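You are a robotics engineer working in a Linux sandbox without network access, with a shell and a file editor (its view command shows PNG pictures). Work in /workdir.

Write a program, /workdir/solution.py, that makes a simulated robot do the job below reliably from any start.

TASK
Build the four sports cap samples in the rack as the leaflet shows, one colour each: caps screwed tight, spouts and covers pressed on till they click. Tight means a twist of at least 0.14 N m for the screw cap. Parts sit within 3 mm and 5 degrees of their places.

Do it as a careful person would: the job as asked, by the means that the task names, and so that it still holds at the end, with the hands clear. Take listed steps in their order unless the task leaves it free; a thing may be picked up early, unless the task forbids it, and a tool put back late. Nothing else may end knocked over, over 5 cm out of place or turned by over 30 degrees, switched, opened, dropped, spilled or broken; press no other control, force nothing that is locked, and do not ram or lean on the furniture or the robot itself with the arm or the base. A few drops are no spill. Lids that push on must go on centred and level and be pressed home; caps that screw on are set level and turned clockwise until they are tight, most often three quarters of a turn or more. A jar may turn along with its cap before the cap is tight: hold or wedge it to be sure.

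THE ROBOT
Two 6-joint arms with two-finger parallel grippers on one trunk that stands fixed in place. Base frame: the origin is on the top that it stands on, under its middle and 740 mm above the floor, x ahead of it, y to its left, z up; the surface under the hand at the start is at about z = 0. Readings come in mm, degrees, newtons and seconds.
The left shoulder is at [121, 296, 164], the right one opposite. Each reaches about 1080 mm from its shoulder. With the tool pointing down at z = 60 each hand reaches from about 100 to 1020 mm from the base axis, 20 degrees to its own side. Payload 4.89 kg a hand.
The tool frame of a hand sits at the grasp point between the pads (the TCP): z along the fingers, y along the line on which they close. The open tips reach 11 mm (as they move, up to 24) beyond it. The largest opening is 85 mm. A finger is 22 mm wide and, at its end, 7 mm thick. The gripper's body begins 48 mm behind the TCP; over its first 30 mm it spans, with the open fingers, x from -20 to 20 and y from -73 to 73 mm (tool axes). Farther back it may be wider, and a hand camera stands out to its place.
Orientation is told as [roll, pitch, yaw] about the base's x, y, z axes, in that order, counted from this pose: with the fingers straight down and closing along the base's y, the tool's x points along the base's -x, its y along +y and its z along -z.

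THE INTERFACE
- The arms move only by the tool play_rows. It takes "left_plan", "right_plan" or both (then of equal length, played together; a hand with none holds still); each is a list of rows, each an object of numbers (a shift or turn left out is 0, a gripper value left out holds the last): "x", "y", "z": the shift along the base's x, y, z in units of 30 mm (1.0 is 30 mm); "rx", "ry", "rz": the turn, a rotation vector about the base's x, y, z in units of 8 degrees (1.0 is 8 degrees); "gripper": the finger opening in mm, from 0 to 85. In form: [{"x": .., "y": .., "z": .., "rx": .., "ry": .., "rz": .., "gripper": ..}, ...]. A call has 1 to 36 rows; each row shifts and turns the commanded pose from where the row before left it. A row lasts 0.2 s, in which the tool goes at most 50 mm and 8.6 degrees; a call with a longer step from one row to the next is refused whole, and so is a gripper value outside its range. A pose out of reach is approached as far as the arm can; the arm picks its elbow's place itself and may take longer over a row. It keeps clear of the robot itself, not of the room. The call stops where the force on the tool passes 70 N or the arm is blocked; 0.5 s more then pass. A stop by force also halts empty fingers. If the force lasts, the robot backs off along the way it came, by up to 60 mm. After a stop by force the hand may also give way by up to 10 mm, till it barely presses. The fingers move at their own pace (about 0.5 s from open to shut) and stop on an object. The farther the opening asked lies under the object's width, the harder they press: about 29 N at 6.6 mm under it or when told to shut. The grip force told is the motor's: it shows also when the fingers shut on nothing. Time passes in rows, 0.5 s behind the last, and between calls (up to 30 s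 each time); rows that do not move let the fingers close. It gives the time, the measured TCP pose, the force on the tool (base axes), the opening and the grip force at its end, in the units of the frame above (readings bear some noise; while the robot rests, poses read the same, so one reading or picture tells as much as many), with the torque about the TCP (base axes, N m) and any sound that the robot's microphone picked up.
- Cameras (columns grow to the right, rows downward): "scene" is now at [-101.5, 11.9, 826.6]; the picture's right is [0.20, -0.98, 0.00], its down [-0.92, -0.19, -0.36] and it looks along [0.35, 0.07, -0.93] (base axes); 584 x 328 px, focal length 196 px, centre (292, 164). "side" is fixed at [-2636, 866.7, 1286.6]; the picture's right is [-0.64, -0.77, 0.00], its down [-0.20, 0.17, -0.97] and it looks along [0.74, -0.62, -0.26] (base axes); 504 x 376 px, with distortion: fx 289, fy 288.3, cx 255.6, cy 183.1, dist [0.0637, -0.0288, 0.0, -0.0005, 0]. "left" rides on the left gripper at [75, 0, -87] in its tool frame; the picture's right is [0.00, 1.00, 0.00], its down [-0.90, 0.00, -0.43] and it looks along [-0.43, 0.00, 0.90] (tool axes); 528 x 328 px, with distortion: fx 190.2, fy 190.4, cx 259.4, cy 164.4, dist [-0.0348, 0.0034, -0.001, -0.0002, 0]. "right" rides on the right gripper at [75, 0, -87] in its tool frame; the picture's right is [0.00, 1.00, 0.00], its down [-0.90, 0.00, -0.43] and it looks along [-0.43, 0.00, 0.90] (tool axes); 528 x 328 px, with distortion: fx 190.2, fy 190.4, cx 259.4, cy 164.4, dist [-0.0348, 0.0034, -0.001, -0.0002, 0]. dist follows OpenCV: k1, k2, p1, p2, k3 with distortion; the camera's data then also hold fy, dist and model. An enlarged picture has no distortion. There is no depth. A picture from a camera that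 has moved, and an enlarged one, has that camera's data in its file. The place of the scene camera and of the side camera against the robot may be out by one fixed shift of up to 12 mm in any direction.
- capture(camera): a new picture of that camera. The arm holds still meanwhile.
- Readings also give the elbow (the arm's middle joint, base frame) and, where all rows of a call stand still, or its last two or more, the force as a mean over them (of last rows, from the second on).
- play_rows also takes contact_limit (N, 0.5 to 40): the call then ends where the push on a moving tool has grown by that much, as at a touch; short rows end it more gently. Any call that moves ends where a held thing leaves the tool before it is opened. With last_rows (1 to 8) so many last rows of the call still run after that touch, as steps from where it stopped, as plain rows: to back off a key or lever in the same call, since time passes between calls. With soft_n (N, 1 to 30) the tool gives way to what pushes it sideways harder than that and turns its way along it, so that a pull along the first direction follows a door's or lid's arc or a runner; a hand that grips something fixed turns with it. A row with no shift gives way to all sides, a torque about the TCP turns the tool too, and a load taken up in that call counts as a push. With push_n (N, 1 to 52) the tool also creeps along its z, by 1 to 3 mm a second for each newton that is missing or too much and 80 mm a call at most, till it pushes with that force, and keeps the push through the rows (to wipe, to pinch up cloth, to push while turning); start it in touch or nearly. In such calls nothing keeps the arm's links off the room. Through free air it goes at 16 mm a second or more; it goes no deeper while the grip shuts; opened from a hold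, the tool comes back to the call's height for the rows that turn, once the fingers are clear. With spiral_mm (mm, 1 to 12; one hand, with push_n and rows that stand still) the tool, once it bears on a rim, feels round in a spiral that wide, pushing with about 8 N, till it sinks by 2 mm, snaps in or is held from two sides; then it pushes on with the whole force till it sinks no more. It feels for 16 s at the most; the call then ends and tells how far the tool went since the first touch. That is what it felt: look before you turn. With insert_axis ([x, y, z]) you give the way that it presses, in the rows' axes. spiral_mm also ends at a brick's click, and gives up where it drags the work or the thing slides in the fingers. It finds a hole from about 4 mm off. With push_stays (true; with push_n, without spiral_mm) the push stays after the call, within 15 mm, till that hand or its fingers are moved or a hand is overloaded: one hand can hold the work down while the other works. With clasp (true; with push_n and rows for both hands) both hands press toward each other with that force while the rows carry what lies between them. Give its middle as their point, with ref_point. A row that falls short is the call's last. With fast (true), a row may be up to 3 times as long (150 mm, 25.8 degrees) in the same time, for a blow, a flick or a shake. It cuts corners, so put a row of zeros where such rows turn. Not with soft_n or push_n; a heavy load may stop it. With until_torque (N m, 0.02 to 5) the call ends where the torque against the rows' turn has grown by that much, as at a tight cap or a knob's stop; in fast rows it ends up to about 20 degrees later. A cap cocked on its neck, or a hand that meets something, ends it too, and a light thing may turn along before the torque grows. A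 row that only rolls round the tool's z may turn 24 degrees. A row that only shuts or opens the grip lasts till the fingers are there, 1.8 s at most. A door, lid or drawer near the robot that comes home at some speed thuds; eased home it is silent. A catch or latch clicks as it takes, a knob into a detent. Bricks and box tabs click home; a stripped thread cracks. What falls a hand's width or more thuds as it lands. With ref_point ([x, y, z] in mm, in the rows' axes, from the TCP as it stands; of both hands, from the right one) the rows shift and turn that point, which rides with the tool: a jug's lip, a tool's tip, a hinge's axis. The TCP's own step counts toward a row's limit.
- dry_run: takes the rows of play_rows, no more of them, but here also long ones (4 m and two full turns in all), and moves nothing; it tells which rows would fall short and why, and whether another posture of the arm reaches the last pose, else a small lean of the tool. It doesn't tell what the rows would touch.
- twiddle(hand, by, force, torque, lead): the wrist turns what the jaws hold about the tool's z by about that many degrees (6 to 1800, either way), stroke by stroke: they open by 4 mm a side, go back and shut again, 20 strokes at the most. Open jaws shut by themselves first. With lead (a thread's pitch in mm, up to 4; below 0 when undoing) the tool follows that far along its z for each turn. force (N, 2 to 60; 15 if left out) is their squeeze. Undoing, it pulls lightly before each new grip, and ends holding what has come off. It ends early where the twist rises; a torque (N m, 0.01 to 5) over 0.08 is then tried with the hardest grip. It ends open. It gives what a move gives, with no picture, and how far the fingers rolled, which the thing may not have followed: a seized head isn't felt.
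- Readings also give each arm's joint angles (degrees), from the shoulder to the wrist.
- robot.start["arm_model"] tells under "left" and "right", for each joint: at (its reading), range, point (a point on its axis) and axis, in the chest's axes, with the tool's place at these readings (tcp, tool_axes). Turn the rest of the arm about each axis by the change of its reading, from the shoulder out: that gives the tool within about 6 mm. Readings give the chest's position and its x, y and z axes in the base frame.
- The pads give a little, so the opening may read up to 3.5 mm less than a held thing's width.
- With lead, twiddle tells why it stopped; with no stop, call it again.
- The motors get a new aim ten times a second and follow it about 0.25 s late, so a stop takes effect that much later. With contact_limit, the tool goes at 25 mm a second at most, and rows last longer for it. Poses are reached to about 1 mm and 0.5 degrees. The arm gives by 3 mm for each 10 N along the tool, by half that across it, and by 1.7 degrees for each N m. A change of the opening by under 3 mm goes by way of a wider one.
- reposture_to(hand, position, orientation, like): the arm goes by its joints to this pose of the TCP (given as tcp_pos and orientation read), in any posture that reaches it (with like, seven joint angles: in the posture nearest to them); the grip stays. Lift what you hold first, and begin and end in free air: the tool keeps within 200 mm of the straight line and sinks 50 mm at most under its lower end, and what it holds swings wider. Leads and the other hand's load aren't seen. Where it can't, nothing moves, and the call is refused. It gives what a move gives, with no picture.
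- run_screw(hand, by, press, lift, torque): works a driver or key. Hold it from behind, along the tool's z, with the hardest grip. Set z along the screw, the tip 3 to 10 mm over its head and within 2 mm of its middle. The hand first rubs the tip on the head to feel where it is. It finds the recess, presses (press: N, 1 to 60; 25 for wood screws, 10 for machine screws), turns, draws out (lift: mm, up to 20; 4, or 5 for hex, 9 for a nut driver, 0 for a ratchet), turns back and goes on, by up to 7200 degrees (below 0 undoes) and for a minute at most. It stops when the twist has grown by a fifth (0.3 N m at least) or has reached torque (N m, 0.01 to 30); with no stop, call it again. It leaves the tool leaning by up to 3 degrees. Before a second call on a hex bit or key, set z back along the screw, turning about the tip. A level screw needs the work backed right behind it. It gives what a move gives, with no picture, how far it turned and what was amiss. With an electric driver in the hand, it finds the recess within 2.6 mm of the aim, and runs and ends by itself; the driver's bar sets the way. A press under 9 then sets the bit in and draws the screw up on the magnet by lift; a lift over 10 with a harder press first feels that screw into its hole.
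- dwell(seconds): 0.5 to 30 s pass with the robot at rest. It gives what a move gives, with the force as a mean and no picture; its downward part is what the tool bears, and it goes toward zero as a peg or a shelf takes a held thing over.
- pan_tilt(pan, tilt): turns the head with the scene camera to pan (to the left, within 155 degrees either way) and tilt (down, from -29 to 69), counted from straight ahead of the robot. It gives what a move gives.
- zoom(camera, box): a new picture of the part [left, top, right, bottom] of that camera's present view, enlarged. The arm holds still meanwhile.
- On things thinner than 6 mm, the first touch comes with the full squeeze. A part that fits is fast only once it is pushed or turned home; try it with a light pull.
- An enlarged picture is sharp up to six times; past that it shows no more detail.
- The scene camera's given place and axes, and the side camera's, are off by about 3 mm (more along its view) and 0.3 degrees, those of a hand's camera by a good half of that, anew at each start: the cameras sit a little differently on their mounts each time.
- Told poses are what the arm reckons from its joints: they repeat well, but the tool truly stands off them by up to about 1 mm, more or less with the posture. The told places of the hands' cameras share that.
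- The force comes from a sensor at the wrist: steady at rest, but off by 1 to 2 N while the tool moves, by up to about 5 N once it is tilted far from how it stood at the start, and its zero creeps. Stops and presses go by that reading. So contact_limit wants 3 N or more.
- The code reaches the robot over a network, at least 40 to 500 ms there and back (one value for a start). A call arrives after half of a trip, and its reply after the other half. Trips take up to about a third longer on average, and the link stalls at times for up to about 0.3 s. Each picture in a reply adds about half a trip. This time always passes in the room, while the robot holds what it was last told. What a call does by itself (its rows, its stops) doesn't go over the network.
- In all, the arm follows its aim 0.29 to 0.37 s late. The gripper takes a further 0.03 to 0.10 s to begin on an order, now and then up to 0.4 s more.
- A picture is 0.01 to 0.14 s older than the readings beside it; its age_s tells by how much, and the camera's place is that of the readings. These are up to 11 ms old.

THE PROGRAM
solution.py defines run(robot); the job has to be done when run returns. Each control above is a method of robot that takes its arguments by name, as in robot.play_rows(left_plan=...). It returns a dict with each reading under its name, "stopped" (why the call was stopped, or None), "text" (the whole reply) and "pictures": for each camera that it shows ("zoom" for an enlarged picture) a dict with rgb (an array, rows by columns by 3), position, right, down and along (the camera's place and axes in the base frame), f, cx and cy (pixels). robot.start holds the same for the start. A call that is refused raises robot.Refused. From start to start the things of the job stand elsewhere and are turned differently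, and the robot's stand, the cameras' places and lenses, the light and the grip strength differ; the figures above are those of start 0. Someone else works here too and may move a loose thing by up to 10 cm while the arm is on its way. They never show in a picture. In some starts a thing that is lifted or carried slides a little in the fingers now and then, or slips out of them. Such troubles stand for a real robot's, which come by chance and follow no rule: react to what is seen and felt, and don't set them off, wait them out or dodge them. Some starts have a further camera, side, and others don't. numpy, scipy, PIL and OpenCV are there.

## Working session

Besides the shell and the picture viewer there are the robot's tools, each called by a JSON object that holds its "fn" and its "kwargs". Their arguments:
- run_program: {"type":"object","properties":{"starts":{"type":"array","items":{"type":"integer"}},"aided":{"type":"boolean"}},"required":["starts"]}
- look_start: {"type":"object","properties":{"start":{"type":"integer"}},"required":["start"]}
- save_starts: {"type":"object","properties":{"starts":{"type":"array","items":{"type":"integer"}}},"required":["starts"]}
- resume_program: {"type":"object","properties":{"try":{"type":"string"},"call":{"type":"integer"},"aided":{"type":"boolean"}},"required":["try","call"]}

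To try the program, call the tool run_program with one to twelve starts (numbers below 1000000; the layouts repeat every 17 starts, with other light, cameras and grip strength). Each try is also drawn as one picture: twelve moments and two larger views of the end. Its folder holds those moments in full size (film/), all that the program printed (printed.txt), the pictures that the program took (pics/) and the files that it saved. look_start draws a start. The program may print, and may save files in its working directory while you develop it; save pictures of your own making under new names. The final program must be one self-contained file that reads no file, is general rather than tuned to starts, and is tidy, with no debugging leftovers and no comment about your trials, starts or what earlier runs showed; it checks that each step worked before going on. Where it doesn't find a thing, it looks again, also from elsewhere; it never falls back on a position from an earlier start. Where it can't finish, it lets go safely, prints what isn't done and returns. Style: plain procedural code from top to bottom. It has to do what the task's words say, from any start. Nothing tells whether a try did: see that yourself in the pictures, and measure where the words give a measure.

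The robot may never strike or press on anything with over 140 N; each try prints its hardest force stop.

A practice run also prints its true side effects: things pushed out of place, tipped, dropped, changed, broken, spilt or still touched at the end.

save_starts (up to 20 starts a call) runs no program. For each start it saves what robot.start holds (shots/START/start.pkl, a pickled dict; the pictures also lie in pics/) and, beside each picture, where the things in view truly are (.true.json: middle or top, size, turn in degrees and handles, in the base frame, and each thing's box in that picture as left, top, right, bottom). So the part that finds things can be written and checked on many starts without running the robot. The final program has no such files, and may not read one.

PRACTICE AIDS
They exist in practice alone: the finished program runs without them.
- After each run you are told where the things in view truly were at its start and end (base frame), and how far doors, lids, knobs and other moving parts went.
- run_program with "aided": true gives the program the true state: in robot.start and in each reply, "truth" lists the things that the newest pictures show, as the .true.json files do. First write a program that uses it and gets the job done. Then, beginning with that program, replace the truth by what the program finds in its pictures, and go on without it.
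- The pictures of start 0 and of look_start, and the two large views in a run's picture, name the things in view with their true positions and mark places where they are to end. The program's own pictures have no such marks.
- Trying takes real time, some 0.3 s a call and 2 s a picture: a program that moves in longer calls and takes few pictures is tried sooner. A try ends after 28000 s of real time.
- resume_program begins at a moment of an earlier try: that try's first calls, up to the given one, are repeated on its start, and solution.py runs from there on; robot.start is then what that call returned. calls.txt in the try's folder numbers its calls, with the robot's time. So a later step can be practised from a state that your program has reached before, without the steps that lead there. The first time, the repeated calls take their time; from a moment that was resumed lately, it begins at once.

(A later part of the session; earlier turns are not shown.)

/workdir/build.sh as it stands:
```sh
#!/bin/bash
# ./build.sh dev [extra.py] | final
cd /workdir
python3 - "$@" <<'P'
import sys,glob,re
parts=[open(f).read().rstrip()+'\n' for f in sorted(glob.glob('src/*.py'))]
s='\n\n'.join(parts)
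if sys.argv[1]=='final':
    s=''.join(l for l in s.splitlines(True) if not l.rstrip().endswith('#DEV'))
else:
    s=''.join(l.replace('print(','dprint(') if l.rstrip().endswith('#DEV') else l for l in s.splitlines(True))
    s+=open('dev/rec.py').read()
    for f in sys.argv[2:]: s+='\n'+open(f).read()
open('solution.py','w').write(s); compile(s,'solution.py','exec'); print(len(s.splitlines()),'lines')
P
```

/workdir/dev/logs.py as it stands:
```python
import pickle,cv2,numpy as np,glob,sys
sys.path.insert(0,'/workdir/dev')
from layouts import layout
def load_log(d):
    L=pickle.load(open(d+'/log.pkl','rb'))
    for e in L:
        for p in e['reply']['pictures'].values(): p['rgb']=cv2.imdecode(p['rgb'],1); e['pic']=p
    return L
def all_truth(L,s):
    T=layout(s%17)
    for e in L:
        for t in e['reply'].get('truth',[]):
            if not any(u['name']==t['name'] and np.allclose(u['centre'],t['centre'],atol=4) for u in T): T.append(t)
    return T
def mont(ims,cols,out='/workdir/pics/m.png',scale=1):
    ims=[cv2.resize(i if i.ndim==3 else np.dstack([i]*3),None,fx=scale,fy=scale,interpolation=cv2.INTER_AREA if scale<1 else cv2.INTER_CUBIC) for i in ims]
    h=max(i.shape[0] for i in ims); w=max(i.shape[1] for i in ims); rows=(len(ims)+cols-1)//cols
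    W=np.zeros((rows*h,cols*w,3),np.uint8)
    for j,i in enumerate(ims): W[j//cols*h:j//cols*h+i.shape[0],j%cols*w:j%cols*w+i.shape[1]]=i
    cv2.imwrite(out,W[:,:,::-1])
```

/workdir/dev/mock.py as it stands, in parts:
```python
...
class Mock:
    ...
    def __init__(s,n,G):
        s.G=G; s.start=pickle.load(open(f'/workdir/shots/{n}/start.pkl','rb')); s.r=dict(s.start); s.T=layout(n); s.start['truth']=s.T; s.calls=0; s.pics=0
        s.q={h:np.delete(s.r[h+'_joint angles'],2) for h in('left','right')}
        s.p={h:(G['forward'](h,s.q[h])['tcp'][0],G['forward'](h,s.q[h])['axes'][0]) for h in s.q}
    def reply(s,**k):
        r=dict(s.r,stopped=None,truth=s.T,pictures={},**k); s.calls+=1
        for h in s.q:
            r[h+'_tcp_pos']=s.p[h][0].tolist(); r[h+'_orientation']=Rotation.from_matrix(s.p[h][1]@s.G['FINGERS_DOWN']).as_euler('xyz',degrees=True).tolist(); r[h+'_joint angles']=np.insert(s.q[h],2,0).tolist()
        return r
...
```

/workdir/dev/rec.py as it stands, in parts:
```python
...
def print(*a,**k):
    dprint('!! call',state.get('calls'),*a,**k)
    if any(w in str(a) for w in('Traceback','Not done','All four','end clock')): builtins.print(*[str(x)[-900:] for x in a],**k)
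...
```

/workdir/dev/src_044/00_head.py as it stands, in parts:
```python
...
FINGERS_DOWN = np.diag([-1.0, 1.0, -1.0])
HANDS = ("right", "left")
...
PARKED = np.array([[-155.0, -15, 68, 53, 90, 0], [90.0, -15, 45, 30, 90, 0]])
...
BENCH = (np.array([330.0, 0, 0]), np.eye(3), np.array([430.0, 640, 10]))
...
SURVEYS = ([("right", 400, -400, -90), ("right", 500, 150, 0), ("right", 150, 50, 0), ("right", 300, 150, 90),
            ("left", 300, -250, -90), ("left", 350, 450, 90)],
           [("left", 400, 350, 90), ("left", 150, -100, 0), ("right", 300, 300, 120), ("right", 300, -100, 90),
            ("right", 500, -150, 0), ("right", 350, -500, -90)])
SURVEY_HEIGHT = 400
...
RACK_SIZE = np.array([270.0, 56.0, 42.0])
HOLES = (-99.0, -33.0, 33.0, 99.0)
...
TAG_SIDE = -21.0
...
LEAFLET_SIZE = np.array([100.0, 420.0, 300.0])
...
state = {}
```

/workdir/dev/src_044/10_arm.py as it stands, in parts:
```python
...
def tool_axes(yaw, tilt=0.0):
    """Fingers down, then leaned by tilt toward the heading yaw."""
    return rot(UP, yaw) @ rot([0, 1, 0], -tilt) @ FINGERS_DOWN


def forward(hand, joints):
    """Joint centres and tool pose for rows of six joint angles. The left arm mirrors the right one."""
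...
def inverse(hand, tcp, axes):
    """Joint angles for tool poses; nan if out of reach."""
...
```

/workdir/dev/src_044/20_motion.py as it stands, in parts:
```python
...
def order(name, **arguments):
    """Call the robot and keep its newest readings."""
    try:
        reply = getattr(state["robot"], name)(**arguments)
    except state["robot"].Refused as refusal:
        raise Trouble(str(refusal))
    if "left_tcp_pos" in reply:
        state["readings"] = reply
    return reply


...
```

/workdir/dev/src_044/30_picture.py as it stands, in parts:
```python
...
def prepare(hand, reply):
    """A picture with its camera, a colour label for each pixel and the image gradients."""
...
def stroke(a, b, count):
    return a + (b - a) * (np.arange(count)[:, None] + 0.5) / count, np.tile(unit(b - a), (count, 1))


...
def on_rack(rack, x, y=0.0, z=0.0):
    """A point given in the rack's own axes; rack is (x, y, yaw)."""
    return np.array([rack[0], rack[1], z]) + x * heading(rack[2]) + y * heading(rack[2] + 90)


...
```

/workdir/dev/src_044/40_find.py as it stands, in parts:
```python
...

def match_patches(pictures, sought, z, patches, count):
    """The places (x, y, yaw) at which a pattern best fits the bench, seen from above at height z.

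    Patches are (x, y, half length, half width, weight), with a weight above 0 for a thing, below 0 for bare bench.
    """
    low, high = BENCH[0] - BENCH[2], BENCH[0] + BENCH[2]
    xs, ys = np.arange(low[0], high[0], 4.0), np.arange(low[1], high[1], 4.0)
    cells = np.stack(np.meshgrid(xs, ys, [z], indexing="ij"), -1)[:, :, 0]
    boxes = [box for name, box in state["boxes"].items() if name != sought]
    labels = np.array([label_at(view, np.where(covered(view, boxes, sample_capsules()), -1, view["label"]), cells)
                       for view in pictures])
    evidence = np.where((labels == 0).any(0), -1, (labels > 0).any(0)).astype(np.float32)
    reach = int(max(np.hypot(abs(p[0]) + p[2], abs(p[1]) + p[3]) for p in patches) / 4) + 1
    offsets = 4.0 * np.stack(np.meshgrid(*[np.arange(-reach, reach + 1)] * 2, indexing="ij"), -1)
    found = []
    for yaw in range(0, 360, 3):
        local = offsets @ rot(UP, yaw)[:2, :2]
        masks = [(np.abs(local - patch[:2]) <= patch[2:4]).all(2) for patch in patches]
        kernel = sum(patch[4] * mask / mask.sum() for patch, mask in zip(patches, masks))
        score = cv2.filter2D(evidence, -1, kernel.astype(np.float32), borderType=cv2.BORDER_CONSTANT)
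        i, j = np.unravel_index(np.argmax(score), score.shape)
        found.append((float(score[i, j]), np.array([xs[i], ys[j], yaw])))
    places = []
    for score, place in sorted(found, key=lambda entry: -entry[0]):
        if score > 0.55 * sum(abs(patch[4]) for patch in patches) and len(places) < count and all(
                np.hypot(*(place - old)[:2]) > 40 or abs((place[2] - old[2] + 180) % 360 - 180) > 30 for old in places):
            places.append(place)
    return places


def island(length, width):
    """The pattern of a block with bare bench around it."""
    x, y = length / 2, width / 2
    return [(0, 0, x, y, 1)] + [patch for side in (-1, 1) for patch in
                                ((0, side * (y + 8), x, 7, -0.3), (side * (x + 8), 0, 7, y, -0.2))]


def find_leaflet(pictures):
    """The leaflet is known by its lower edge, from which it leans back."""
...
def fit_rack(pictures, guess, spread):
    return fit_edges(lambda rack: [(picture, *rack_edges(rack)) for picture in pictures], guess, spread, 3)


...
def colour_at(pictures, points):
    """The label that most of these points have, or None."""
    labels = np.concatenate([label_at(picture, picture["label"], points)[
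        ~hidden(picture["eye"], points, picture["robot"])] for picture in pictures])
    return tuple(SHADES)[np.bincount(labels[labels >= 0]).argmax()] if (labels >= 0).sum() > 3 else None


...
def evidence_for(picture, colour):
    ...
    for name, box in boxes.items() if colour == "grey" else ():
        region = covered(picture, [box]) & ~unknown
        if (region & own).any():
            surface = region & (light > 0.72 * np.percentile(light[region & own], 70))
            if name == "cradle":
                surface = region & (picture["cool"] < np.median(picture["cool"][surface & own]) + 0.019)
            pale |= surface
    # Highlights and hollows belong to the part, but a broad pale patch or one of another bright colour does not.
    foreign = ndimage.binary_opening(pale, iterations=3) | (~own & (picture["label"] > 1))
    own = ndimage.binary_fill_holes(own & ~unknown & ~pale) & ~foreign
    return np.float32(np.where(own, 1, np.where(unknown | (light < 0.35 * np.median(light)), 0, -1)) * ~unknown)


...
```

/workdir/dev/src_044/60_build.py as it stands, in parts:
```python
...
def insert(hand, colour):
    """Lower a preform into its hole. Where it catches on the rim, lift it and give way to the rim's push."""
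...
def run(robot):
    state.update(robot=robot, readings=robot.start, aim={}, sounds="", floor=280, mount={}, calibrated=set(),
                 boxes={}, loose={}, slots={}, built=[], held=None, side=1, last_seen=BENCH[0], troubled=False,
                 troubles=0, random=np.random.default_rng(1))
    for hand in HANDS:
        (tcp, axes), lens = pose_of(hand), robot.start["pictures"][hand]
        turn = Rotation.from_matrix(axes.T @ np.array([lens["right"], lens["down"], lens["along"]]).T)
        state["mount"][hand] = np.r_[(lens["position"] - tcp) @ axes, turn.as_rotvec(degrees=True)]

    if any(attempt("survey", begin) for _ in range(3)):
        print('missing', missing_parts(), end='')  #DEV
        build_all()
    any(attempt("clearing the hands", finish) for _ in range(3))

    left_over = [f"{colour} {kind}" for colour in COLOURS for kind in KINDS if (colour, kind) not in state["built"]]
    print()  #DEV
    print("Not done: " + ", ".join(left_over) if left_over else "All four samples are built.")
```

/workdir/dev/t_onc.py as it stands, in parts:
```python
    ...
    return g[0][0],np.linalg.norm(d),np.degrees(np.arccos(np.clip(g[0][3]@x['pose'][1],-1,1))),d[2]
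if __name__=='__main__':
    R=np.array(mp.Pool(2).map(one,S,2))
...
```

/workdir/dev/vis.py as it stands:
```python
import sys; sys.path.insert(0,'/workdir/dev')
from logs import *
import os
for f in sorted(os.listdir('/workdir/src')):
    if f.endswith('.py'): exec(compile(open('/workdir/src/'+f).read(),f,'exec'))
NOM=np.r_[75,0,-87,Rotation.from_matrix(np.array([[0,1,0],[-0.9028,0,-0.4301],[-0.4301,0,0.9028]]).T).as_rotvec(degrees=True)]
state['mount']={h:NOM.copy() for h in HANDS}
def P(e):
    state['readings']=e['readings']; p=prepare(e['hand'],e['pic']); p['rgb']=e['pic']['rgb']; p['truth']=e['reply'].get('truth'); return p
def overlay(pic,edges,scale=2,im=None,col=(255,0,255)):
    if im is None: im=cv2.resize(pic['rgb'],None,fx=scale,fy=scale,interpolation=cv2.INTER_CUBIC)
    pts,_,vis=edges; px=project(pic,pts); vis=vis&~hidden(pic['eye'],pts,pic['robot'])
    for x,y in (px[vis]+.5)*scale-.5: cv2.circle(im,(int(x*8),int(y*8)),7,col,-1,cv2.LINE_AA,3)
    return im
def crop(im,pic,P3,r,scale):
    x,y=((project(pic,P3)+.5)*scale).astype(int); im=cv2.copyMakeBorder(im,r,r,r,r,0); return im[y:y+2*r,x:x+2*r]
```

View /tmp/m616.png

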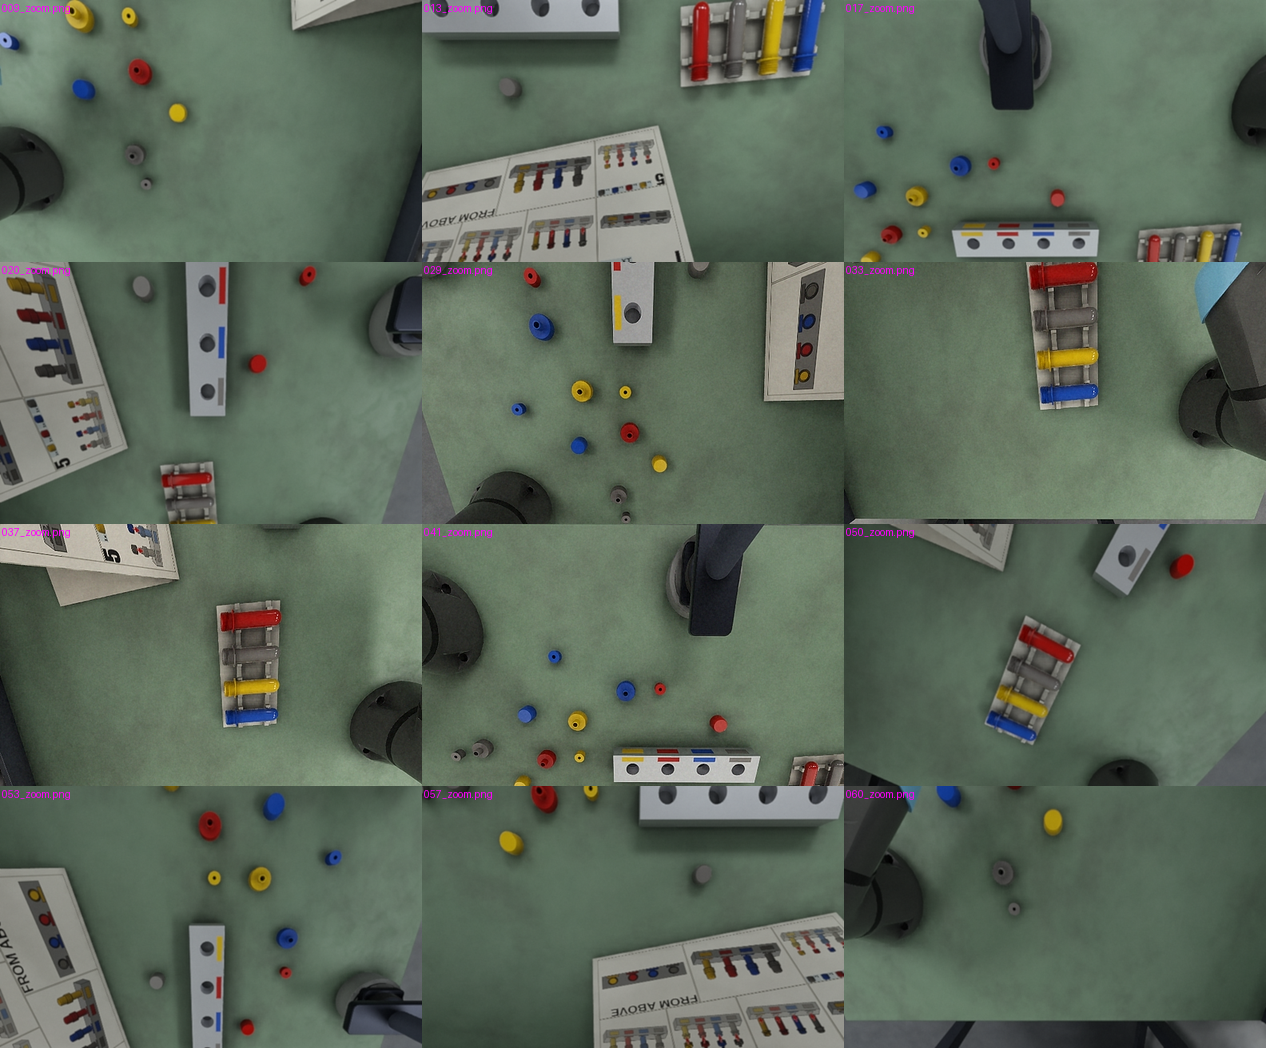

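```bash
cd /workdir && cat > dev/replay.py <<'P'
"""Rebuild survey pictures of a final-build run from its pics/ folder."""
import sys,json,glob; sys.path.insert(0,'/workdir/dev')
from vis import *
def cam(f):
    j=json.load(open(f)); return j,np.array(j['position']),Rotation.from_matrix(np.array([j['right'],j['down'],j['along']]).T).as_matrix()
def fresh():
    state.update(aim={},sounds="",floor=280,calibrated=set(),boxes={},loose={},slots={},built=[],held=None,side=1,last_seen=BENCH[0],troubled=False,troubles=0,random=np.random.default_rng(1))
    state.pop('rack',None); state.pop('cradle',None)
def load(d,n):
    """the first n survey pictures"""
    fresh(); pics=[]; places=[p for s in SURVEYS for p in s]
    for f in sorted(glob.glob(d+'/pics/*_zoom.json'))[:n]:
        j,eye,ax=cam(f)
        axes=ax@Rotation.from_rotvec(NOM[3:],degrees=True).as_matrix().T; tcp=eye-axes@NOM[:3]
        hand,x,y,yaw=min(places,key=lambda p:np.hypot(p[1]-tcp[0],p[2]-tcp[1])+100*np.linalg.norm(tool_axes(p[3])-axes))
        if np.hypot(x-tcp[0],y-tcp[1])>15 or abs(tcp[2]-SURVEY_HEIGHT)>15: break
        R={}
        for h in HANDS:
            q=inverse(h,tcp,axes)[0] if h==hand else PARKED[0]
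            F=forward(h,q); t,a=(tcp,axes) if h==hand else (F['tcp'][0],F['axes'][0])
            R.update({h+'_tcp_pos':t,h+'_orientation':Rotation.from_matrix(a@FINGERS_DOWN.T).as_euler('xyz',degrees=True),h+'_joint angles':np.insert(q,2,0),h+'_opening':85.})
        state['readings']=R
        rgb=cv2.imread(f[:-5]+'.png')[...,::-1].copy()
        p=prepare(hand,dict(j,rgb=rgb)); p['rgb']=rgb; p['name']=f; pics.append(p)
    return pics
def report(pics):
    fresh(); find_leaflet(pics); out=['leaflet' in state['boxes']]
    places=match_patches(pics,'rack',RACK_SIZE[2],island(*RACK_SIZE[:2]),6)
    for pl in places:
        rack,met=fit_rack(pics,pl,(14,14,4))
        tags=[colour_at(pics,stroke(on_rack(rack,x-15,TAG_SIDE,RACK_SIZE[2]),on_rack(rack,x+15,TAG_SIDE,RACK_SIZE[2]),9)[0]) for x in HOLES]
        out.append((pl.round().tolist(),rack.round(1).tolist(),round(met,2),''.join((t or '-')[0].replace('b','B' if t=='blue' else 'b') for t in tags)))
    return out
if __name__=='__main__':
    pics=load(sys.argv[1],36); print(len(pics))
    for a,b in ((0,6),(0,12),(12,18),(12,24),(24,30),(24,36)):
        if b<=len(pics): print(a,b,*report(pics[a:b]),sep='\n  ')
P
export OMP_NUM_THREADS=1 OPENBLAS_NUM_THREADS=1; time python3 dev/replay.py runs/044_start616
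```

```text
36
0
  6
  True
  ([300.0, -4.0, 90.0], [298.3, -3.5, 91.1], 0.31, 'gggg')
  ([300.0, -4.0, 270.0], [297.3, -3.4, 270.0], 0.6, 'gBry')
0
  12
  True
  ([300.0, -4.0, 90.0], [301.7, -2.5, 89.9], 0.32, 'gggg')
  ([300.0, -4.0, 270.0], [297.9, -3.1, 270.0], 0.46, 'gBry')
12
  18
  True
  ([300.0, 0.0, 90.0], [301.5, -3.3, 90.1], 0.33, 'gggg')
  ([300.0, 0.0, 270.0], [297.3, -3.5, 270.0], 0.65, 'gBry')
12
  24
  True
  ([300.0, -4.0, 90.0], [301.7, -2.7, 89.9], 0.34, 'gggg')
  ([300.0, -4.0, 270.0], [300.9, -2.7, 270.6], 0.42, 'gBry')
24
  30
  True
  ([300.0, -4.0, 90.0], [301.8, -3.2, 90.0], 0.35, 'gggg')
  ([300.0, -4.0, 270.0], [299.3, -3.3, 271.4], 0.45, 'gBry')
24
  36
  True
  ([300.0, -4.0, 90.0], [301.7, -2.8, 90.0], 0.33, 'gggg')
  ([300.0, -4.0, 270.0], [301.8, -2.8, 270.0], 0.47, 'gBry')
real	0m24.720s
user	0m20.319s
sys	0m1.240s
```

```bash
cd /workdir && cat > dev/t_leaf.py <<'P'
import sys; sys.path.insert(0,'/workdir/dev')
from replay import *
import replay, inspect
src=open('/workdir/src/40_find.py').read()
i=src.index('def match_patches'); j=src.index('def island')
s=src[i:j].replace('def match_patches','def mp2').replace('    places = []\n','    b=max(found,key=lambda e:e[0]); return b[0]/sum(abs(p[4]) for p in patches),b[1],evidence\n    places = []\n')
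exec(s)
half=LEAFLET_SIZE[1]/2
PAT=[(30,0,30,half,1),(-12,0,12,half,-0.5)]+[(10,side*(half+16),14,14,-0.3) for side in (-1,1)]
if __name__=='__main__':
    pics=load(sys.argv[1],36); ims=[]
    for a,b in ((0,6),(0,12),(12,18),(12,24),(24,30),(24,36)):
        if b<=len(pics):
            fresh(); l=mp2(pics[a:b],'leaflet',0.,PAT,1); find_leaflet(pics[a:b]); r=mp2(pics[a:b],'rack',42.,island(270,56),1)
            print(a,b,'leaflet',round(l[0],3),l[1],'rack',round(r[0],3),r[1]); ims.append(np.uint8(127+127*l[2][::-1,::-1]))
    cv2.imwrite('/tmp/ev.png',cv2.resize(np.vstack([np.hstack(ims[:2]),np.hstack(ims[2:4])]),None,fx=2,fy=2,interpolation=0))
    lab=[np.array([(60,140,60),(200,200,200),(255,80,0),(0,0,255),(0,230,255)],np.uint8)[p['label']] for p in pics[:12]]
    cv2.imwrite('/tmp/lab.png',cv2.resize(np.vstack([np.hstack(lab[k:k+3]) for k in (0,3,6,9)]),None,fx=.8,fy=.8))
P
export OMP_NUM_THREADS=1 OPENBLAS_NUM_THREADS=1; python3 dev/t_leaf.py runs/044_start616; sed -n 78,150p runs/044_start616/calls.txt | tr '\n' ';'; cat runs/044_start616/pics/000_right.json
```

```text
0 6 leaflet 0.958 [488.  -8.  12.] rack 0.883 [300.  -4.  90.]
0 12 leaflet 0.955 [488. -12.  12.] rack 0.89 [300.  -4.  90.]
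12 18 leaflet 0.957 [488.  -8.  12.] rack 0.908 [300.   0.  90.]
12 24 leaflet 0.959 [488. -12.  12.] rack 0.906 [300.  -4.  90.]
24 30 leaflet 0.957 [488.  -8.  12.] rack 0.888 [300.  -4.  90.]
24 36 leaflet 0.958 [488. -12.  12.] rack 0.898 [300.  -4.  90.]
78 242.6 s play_rows;79 250.7 s play_rows;80 256.8 s play_rows;81 257.7 s play_rows;82 257.9 s zoom;83 261.3 s play_rows;84 262.2 s play_rows;85 262.3 s zoom;86 266.0 s play_rows;87 266.9 s play_rows;88 267.0 s zoom;89 270.6 s play_rows;90 271.6 s play_rows;91 271.7 s zoom;92 285.1 s play_rows;93 286.8 s play_rows;94 288.9 s play_rows;95 290.6 s play_rows;96 291.6 s play_rows;97 291.7 s zoom;98 296.7 s play_rows;99 297.6 s play_rows;100 297.8 s zoom;101 300.8 s play_rows;102 301.7 s play_rows;103 301.9 s zoom;104 305.5 s play_rows;105 306.4 s play_rows;106 306.5 s zoom;107 314.6 s play_rows;108 318.7 s play_rows;109 326.7 s play_rows;110 332.6 s play_rows;111 333.5 s play_rows;112 333.7 s zoom;113 340.3 s play_rows;114 341.2 s play_rows;115 341.4 s zoom;116 350.1 s play_rows;117 351.1 s play_rows;118 351.2 s zoom;119 355.6 s play_rows;120 356.6 s play_rows;121 356.7 s zoom;122 364.7 s play_rows;123 367.9 s play_rows;124 376.0 s play_rows;125 381.5 s play_rows;126 382.4 s play_rows;127 382.6 s zoom;128 386.0 s play_rows;129 386.9 s play_rows;130 387.1 s zoom;131 390.7 s play_rows;132 391.6 s play_rows;133 391.8 s zoom;134 395.4 s play_rows;135 396.3 s play_rows;136 396.4 s zoom;137 413.7 s play_rows;138 414.6 s play_rows;139 414.7 s zoom;140 418.5 s play_rows;141 419.4 s play_rows;142 419.5 s zoom;143 423.2 s play_rows;144 424.1 s play_rows;145 424.2 s zoom;146 429.4 s play_rows;147 430.3 s play_rows;148 430.4 s zoom;149 432.8 s play_rows;150 436.0 s play_rows;{"position": [388.6, -371.0, 360.4], "right": [-0.0003, 1.0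, -0.0007], "down": [0.9029, 0.0006, 0.4299], "along": [0.4299, -0.0006, -0.9029], "f": 190.2, "cx": 259.4, "cy": 164.4, "fy": 190.4, "dist": [-0.0348, 0.0034, -0.001, -0.0002, 0], "model": "radial", "age_s": 0.076}
```

View /tmp/lab.png

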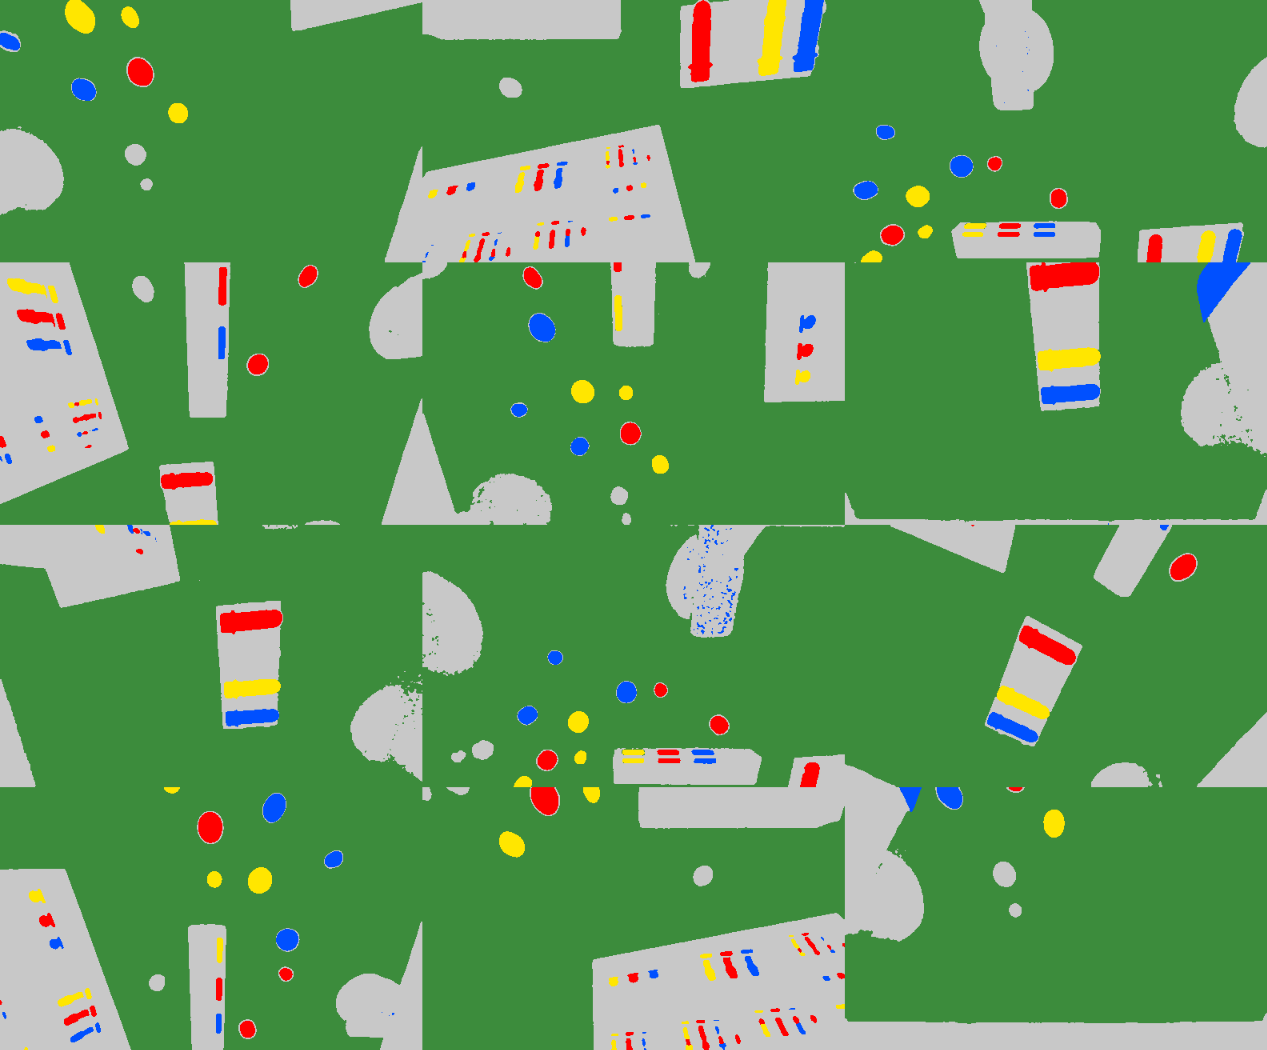

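View /tmp/ev.png

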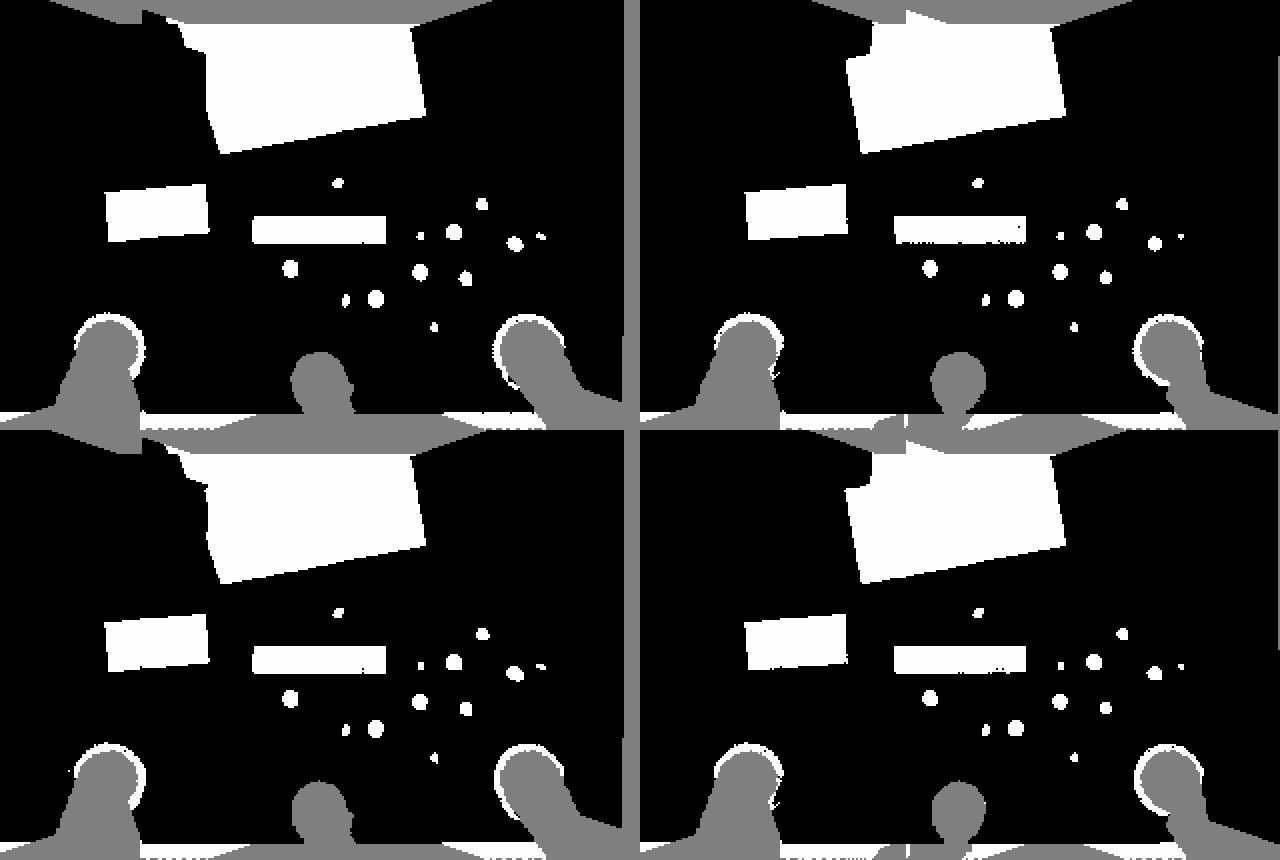

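```bash
cd /workdir && cat dev/rec.py | head -60; ls dev; cat > dev/only_survey.py <<'P'
def build_all():
    pass
_find_rack = find_rack
def find_rack(pictures):
    for place in match_patches(pictures, "rack", RACK_SIZE[2], island(*RACK_SIZE[:2]), 6):
        rack, met = fit_rack(pictures, place, (14, 14, 4))
        tags = [colour_at(pictures, stroke(on_rack(rack, x - 15, TAG_SIDE, RACK_SIZE[2]),
                                           on_rack(rack, x + 15, TAG_SIDE, RACK_SIZE[2]), 9)[0]) for x in HOLES]
        print(len(pictures), list(state["boxes"]), place, rack.round(1), round(met, 2), tags)
    _find_rack(pictures)
P
./build.sh dev dev/only_survey.py
```

```text
# ---- dev recorder
import pickle,time,copy,inspect,traceback
LOG=[]
import builtins
DEVF=open('dev.txt','w')
def dprint(*a,**k): builtins.print(*a,**k,file=DEVF,flush=True)
def print(*a,**k):
    dprint('!! call',state.get('calls'),*a,**k)
    if any(w in str(a) for w in('Traceback','Not done','All four','end clock')): builtins.print(*[str(x)[-900:] for x in a],**k)
_order=order
def order(name,**k):
    state['calls']=state.get('calls',0)+1
    r=_order(name,**k)
    if r.get('heard') and 'snap' not in str(r['heard']): dprint('  HEARD',r['heard'],'call',state['calls'])
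    if name in('zoom','capture'):
        tag=[f.function for f in inspect.stack(0)[1:7]]
        rr={a:b for a,b in r.items() if a!='pictures'}
        rr['pictures']={n:{**p,'rgb':cv2.imencode('.png',np.asarray(p['rgb']))[1]} for n,p in r['pictures'].items()}
        LOG.append(dict(tag=tag,note=state.get('note'),hand=k.get('camera'),box=k.get('box'),reply=rr,call=state['calls'],
            readings={a:b for a,b in state['readings'].items() if a not in('pictures','text','truth')},
            state=copy.deepcopy({a:b for a,b in state.items() if a not in('robot','readings','truth')})))
    if 'truth' in r: state['truth']=r['truth']
    return r
def dump(): pickle.dump(LOG,open('log.pkl','wb'))
_run=run
def run(robot):
    try: _run(robot)
    except Exception: print(traceback.format_exc())
    print('end clock',state['readings']['clock'],'calls',state['calls'],'cpu',round(time.process_time()))
    dump()
base.py
chk.py
consts_tmp.py
drop.py
drop2.py
e1.py
e10.py
e11.py
e12.py
e13.py
e14.py
e15.py
e16.py
e17.py
e18.py
e2.py
e20.py
e21.py
e22.py
e3.py
e4.py
e5.py
e6.py
e7.py
e8.py
e9.py
ed.py
feas.py
final_039.py
final_044.py
fit1.py
fit2.py
heat.py
kin.py
layout_0.json
layout_1.json
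layout_10.json
layout_11.json
layout_12.json
layout_13.json
layout_16.json
layout_2.json
layout_3.json
layout_4.json
layout_5.json
layout_6.json
layout_7.json
layout_8.json
layout_9.json
layouts.py
logs.py
mkdata.py
mkgrey.py
mklay.py
mkresume.py
mock.py
mockrun.py
nbv.py
pic.py
reach.py
rec.py
replay.py
src_027
src_028
src_032
src_033
src_035
src_038
src_039
src_044
t_cal.py
t_cal2.py
t_caps.py
t_case.py
t_dim.py
t_find.py
t_grey.py
t_heat.py
t_held.py
t_lab.py
t_leaf.py
t_loc.py
t_lost.py
t_multi.py
t_onc.py
t_pics.py
t_plans.py
t_pre.py
t_pre2.py
t_rest.py
t_show.py
t_show2.py
t_slides.py
t_sum.py
t_survey.py
t_tmp.py
t_track.py
t_ver.py
tmp_help.py
told.py
vis.py
1981 lines
```

{"fn": "run_program", "kwargs": {"starts": [616], "aided": true}}

```text
start 616: the program ran to its end; ended at 430 s after 137 calls; force stops 0; side effects: none; picture: runs/045_start616/film.png
truly, at the start (base frame, mm): sample rack middle [300.0, 0.0, 21.0], turned -90.0 degrees; preform middle [334.0, 301.0, 24.0], turned -86.0 degrees; preform middle [326.0, 402.0, 24.0], turned -86.0 degrees; preform middle [338.0, 251.0, 24.0], turned -86.0 degrees; preform middle [330.0, 352.0, 24.0], turned -86.0 degrees; screw cap middle [273.0, -390.0, 17.0], turned 83.0 degrees; spout middle [287.0, -441.0, 9.0], turned 75.0 degrees; dust cover middle [392.0, -36.0, 12.0], turned 179.0 degrees; screw cap middle [162.0, -112.0, 17.0], turned 166.0 degrees; screw cap middle [295.0, -269.0, 17.0], turned -122.0 degrees; dust cover middle [220.0, 59.0, 12.0], turned 144.0 degrees; screw cap middle [217.0, -201.0, 17.0], turned 47.0 degrees; spout middle [288.0, -202.0, 9.0], turned 6.0 degrees; dust cover middle [350.0, -326.0, 12.0], turned 66.0 degrees; leaflet middle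 [580.0, 8.0, 133.0], turned -80.0 degrees
truly, at the end (base frame, mm): sample rack middle [300.0, 0.0, 21.0], turned -90.0 degrees; preform middle [334.0, 301.0, 24.0], turned -86.0 degrees; preform middle [326.0, 402.0, 24.0], turned -86.0 degrees; preform middle [338.0, 251.0, 24.0], turned -86.0 degrees; preform middle [330.0, 352.0, 24.0], turned -86.0 degrees; screw cap middle [273.0, -390.0, 17.0], turned 83.0 degrees; spout middle [287.0, -441.0, 9.0], turned 75.0 degrees; dust cover middle [392.0, -36.0, 12.0], turned 179.0 degrees; screw cap middle [162.0, -112.0, 17.0], turned 166.0 degrees; dust cover middle [204.0, -292.0, 12.0], turned 116.0 degrees; screw cap middle [295.0, -269.0, 17.0], turned -122.0 degrees; dust cover middle [220.0, 59.0, 12.0], turned 144.0 degrees; screw cap middle [217.0, -201.0, 17.0], turned 47.0 degrees; dust cover middle [350.0, -326.0, 12.0], turned 66.0 degrees
Not done: grey preform, grey cap, grey spout, grey cover, blue preform, blue cap, blue spout, blue cover, red preform, red cap, red spout, red cover, yellow preform, yellow cap, yellow spout, yellow cover
end clock 430.1 calls 137 cpu 101
```

```bash
cd /workdir && cp dev/final_044.py solution.py; cat runs/045_start616/dev.txt
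```

```text
!! call 25 6 ['leaflet'] [300.  -4.  90.] [296.8  -3.8  90.1] 0.4 ['grey', 'grey', 'grey', 'grey']
!! call 25 6 ['leaflet'] [300.  -4. 270.] [296.4  -3.8 270.2] 0.59 ['grey', 'grey', 'red', 'yellow']
!! call 46 12 ['leaflet', 'cradle'] [300.  -4.  90.] [301.9  -2.7  88.5] 0.28 ['grey', 'grey', 'grey', 'grey']
!! call 46 12 ['leaflet', 'cradle'] [300.  -4. 270.] [297.3  -3.7 269.9] 0.48 ['grey', 'grey', 'red', 'yellow']

!! call 46 survey: the rack or the leaflet is not to be seen
!! call 70 6 ['leaflet', 'cradle'] [300.  -4.  90.] [297.5  -4.1  90.1] 0.42 ['grey', 'grey', 'grey', 'grey']
!! call 70 6 ['leaflet', 'cradle'] [300.  -4. 270.] [297.4  -4.1 270.1] 0.62 ['grey', 'grey', 'red', 'yellow']
!! call 91 12 ['leaflet', 'cradle'] [300.  -4.  90.] [297.9  -3.8  90. ] 0.31 ['grey', 'grey', 'grey', 'grey']
!! call 91 12 ['leaflet', 'cradle'] [300.  -4. 270.] [297.8  -3.9 270. ] 0.44 ['grey', 'grey', 'red', 'yellow']

!! call 91 survey: the rack or the leaflet is not to be seen
!! call 115 6 ['leaflet', 'cradle'] [300.  -4.  90.] [297.2  -3.2  90.1] 0.41 ['grey', 'grey', 'grey', 'grey']
!! call 115 6 ['leaflet', 'cradle'] [300.  -4. 270.] [296.9  -3.3 270.2] 0.59 ['grey', 'grey', 'red', 'yellow']
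!! call 136 12 ['leaflet', 'cradle'] [300.  -4.  90.] [298.   -3.2  90. ] 0.37 ['grey', 'grey', 'grey', 'grey']
!! call 136 12 ['leaflet', 'cradle'] [300.  -4. 270.] [297.8  -3.3 270.1] 0.47 ['grey', 'grey', 'red', 'yellow']

!! call 136 survey: the rack or the leaflet is not to be seen

!! call 137 Not done: grey preform, grey cap, grey spout, grey cover, blue preform, blue cap, blue spout, blue cover, red preform, red cap, red spout, red cover, yellow preform, yellow cap, yellow spout, yellow cover
!! call 137 end clock 430.1 calls 137 cpu 101
```

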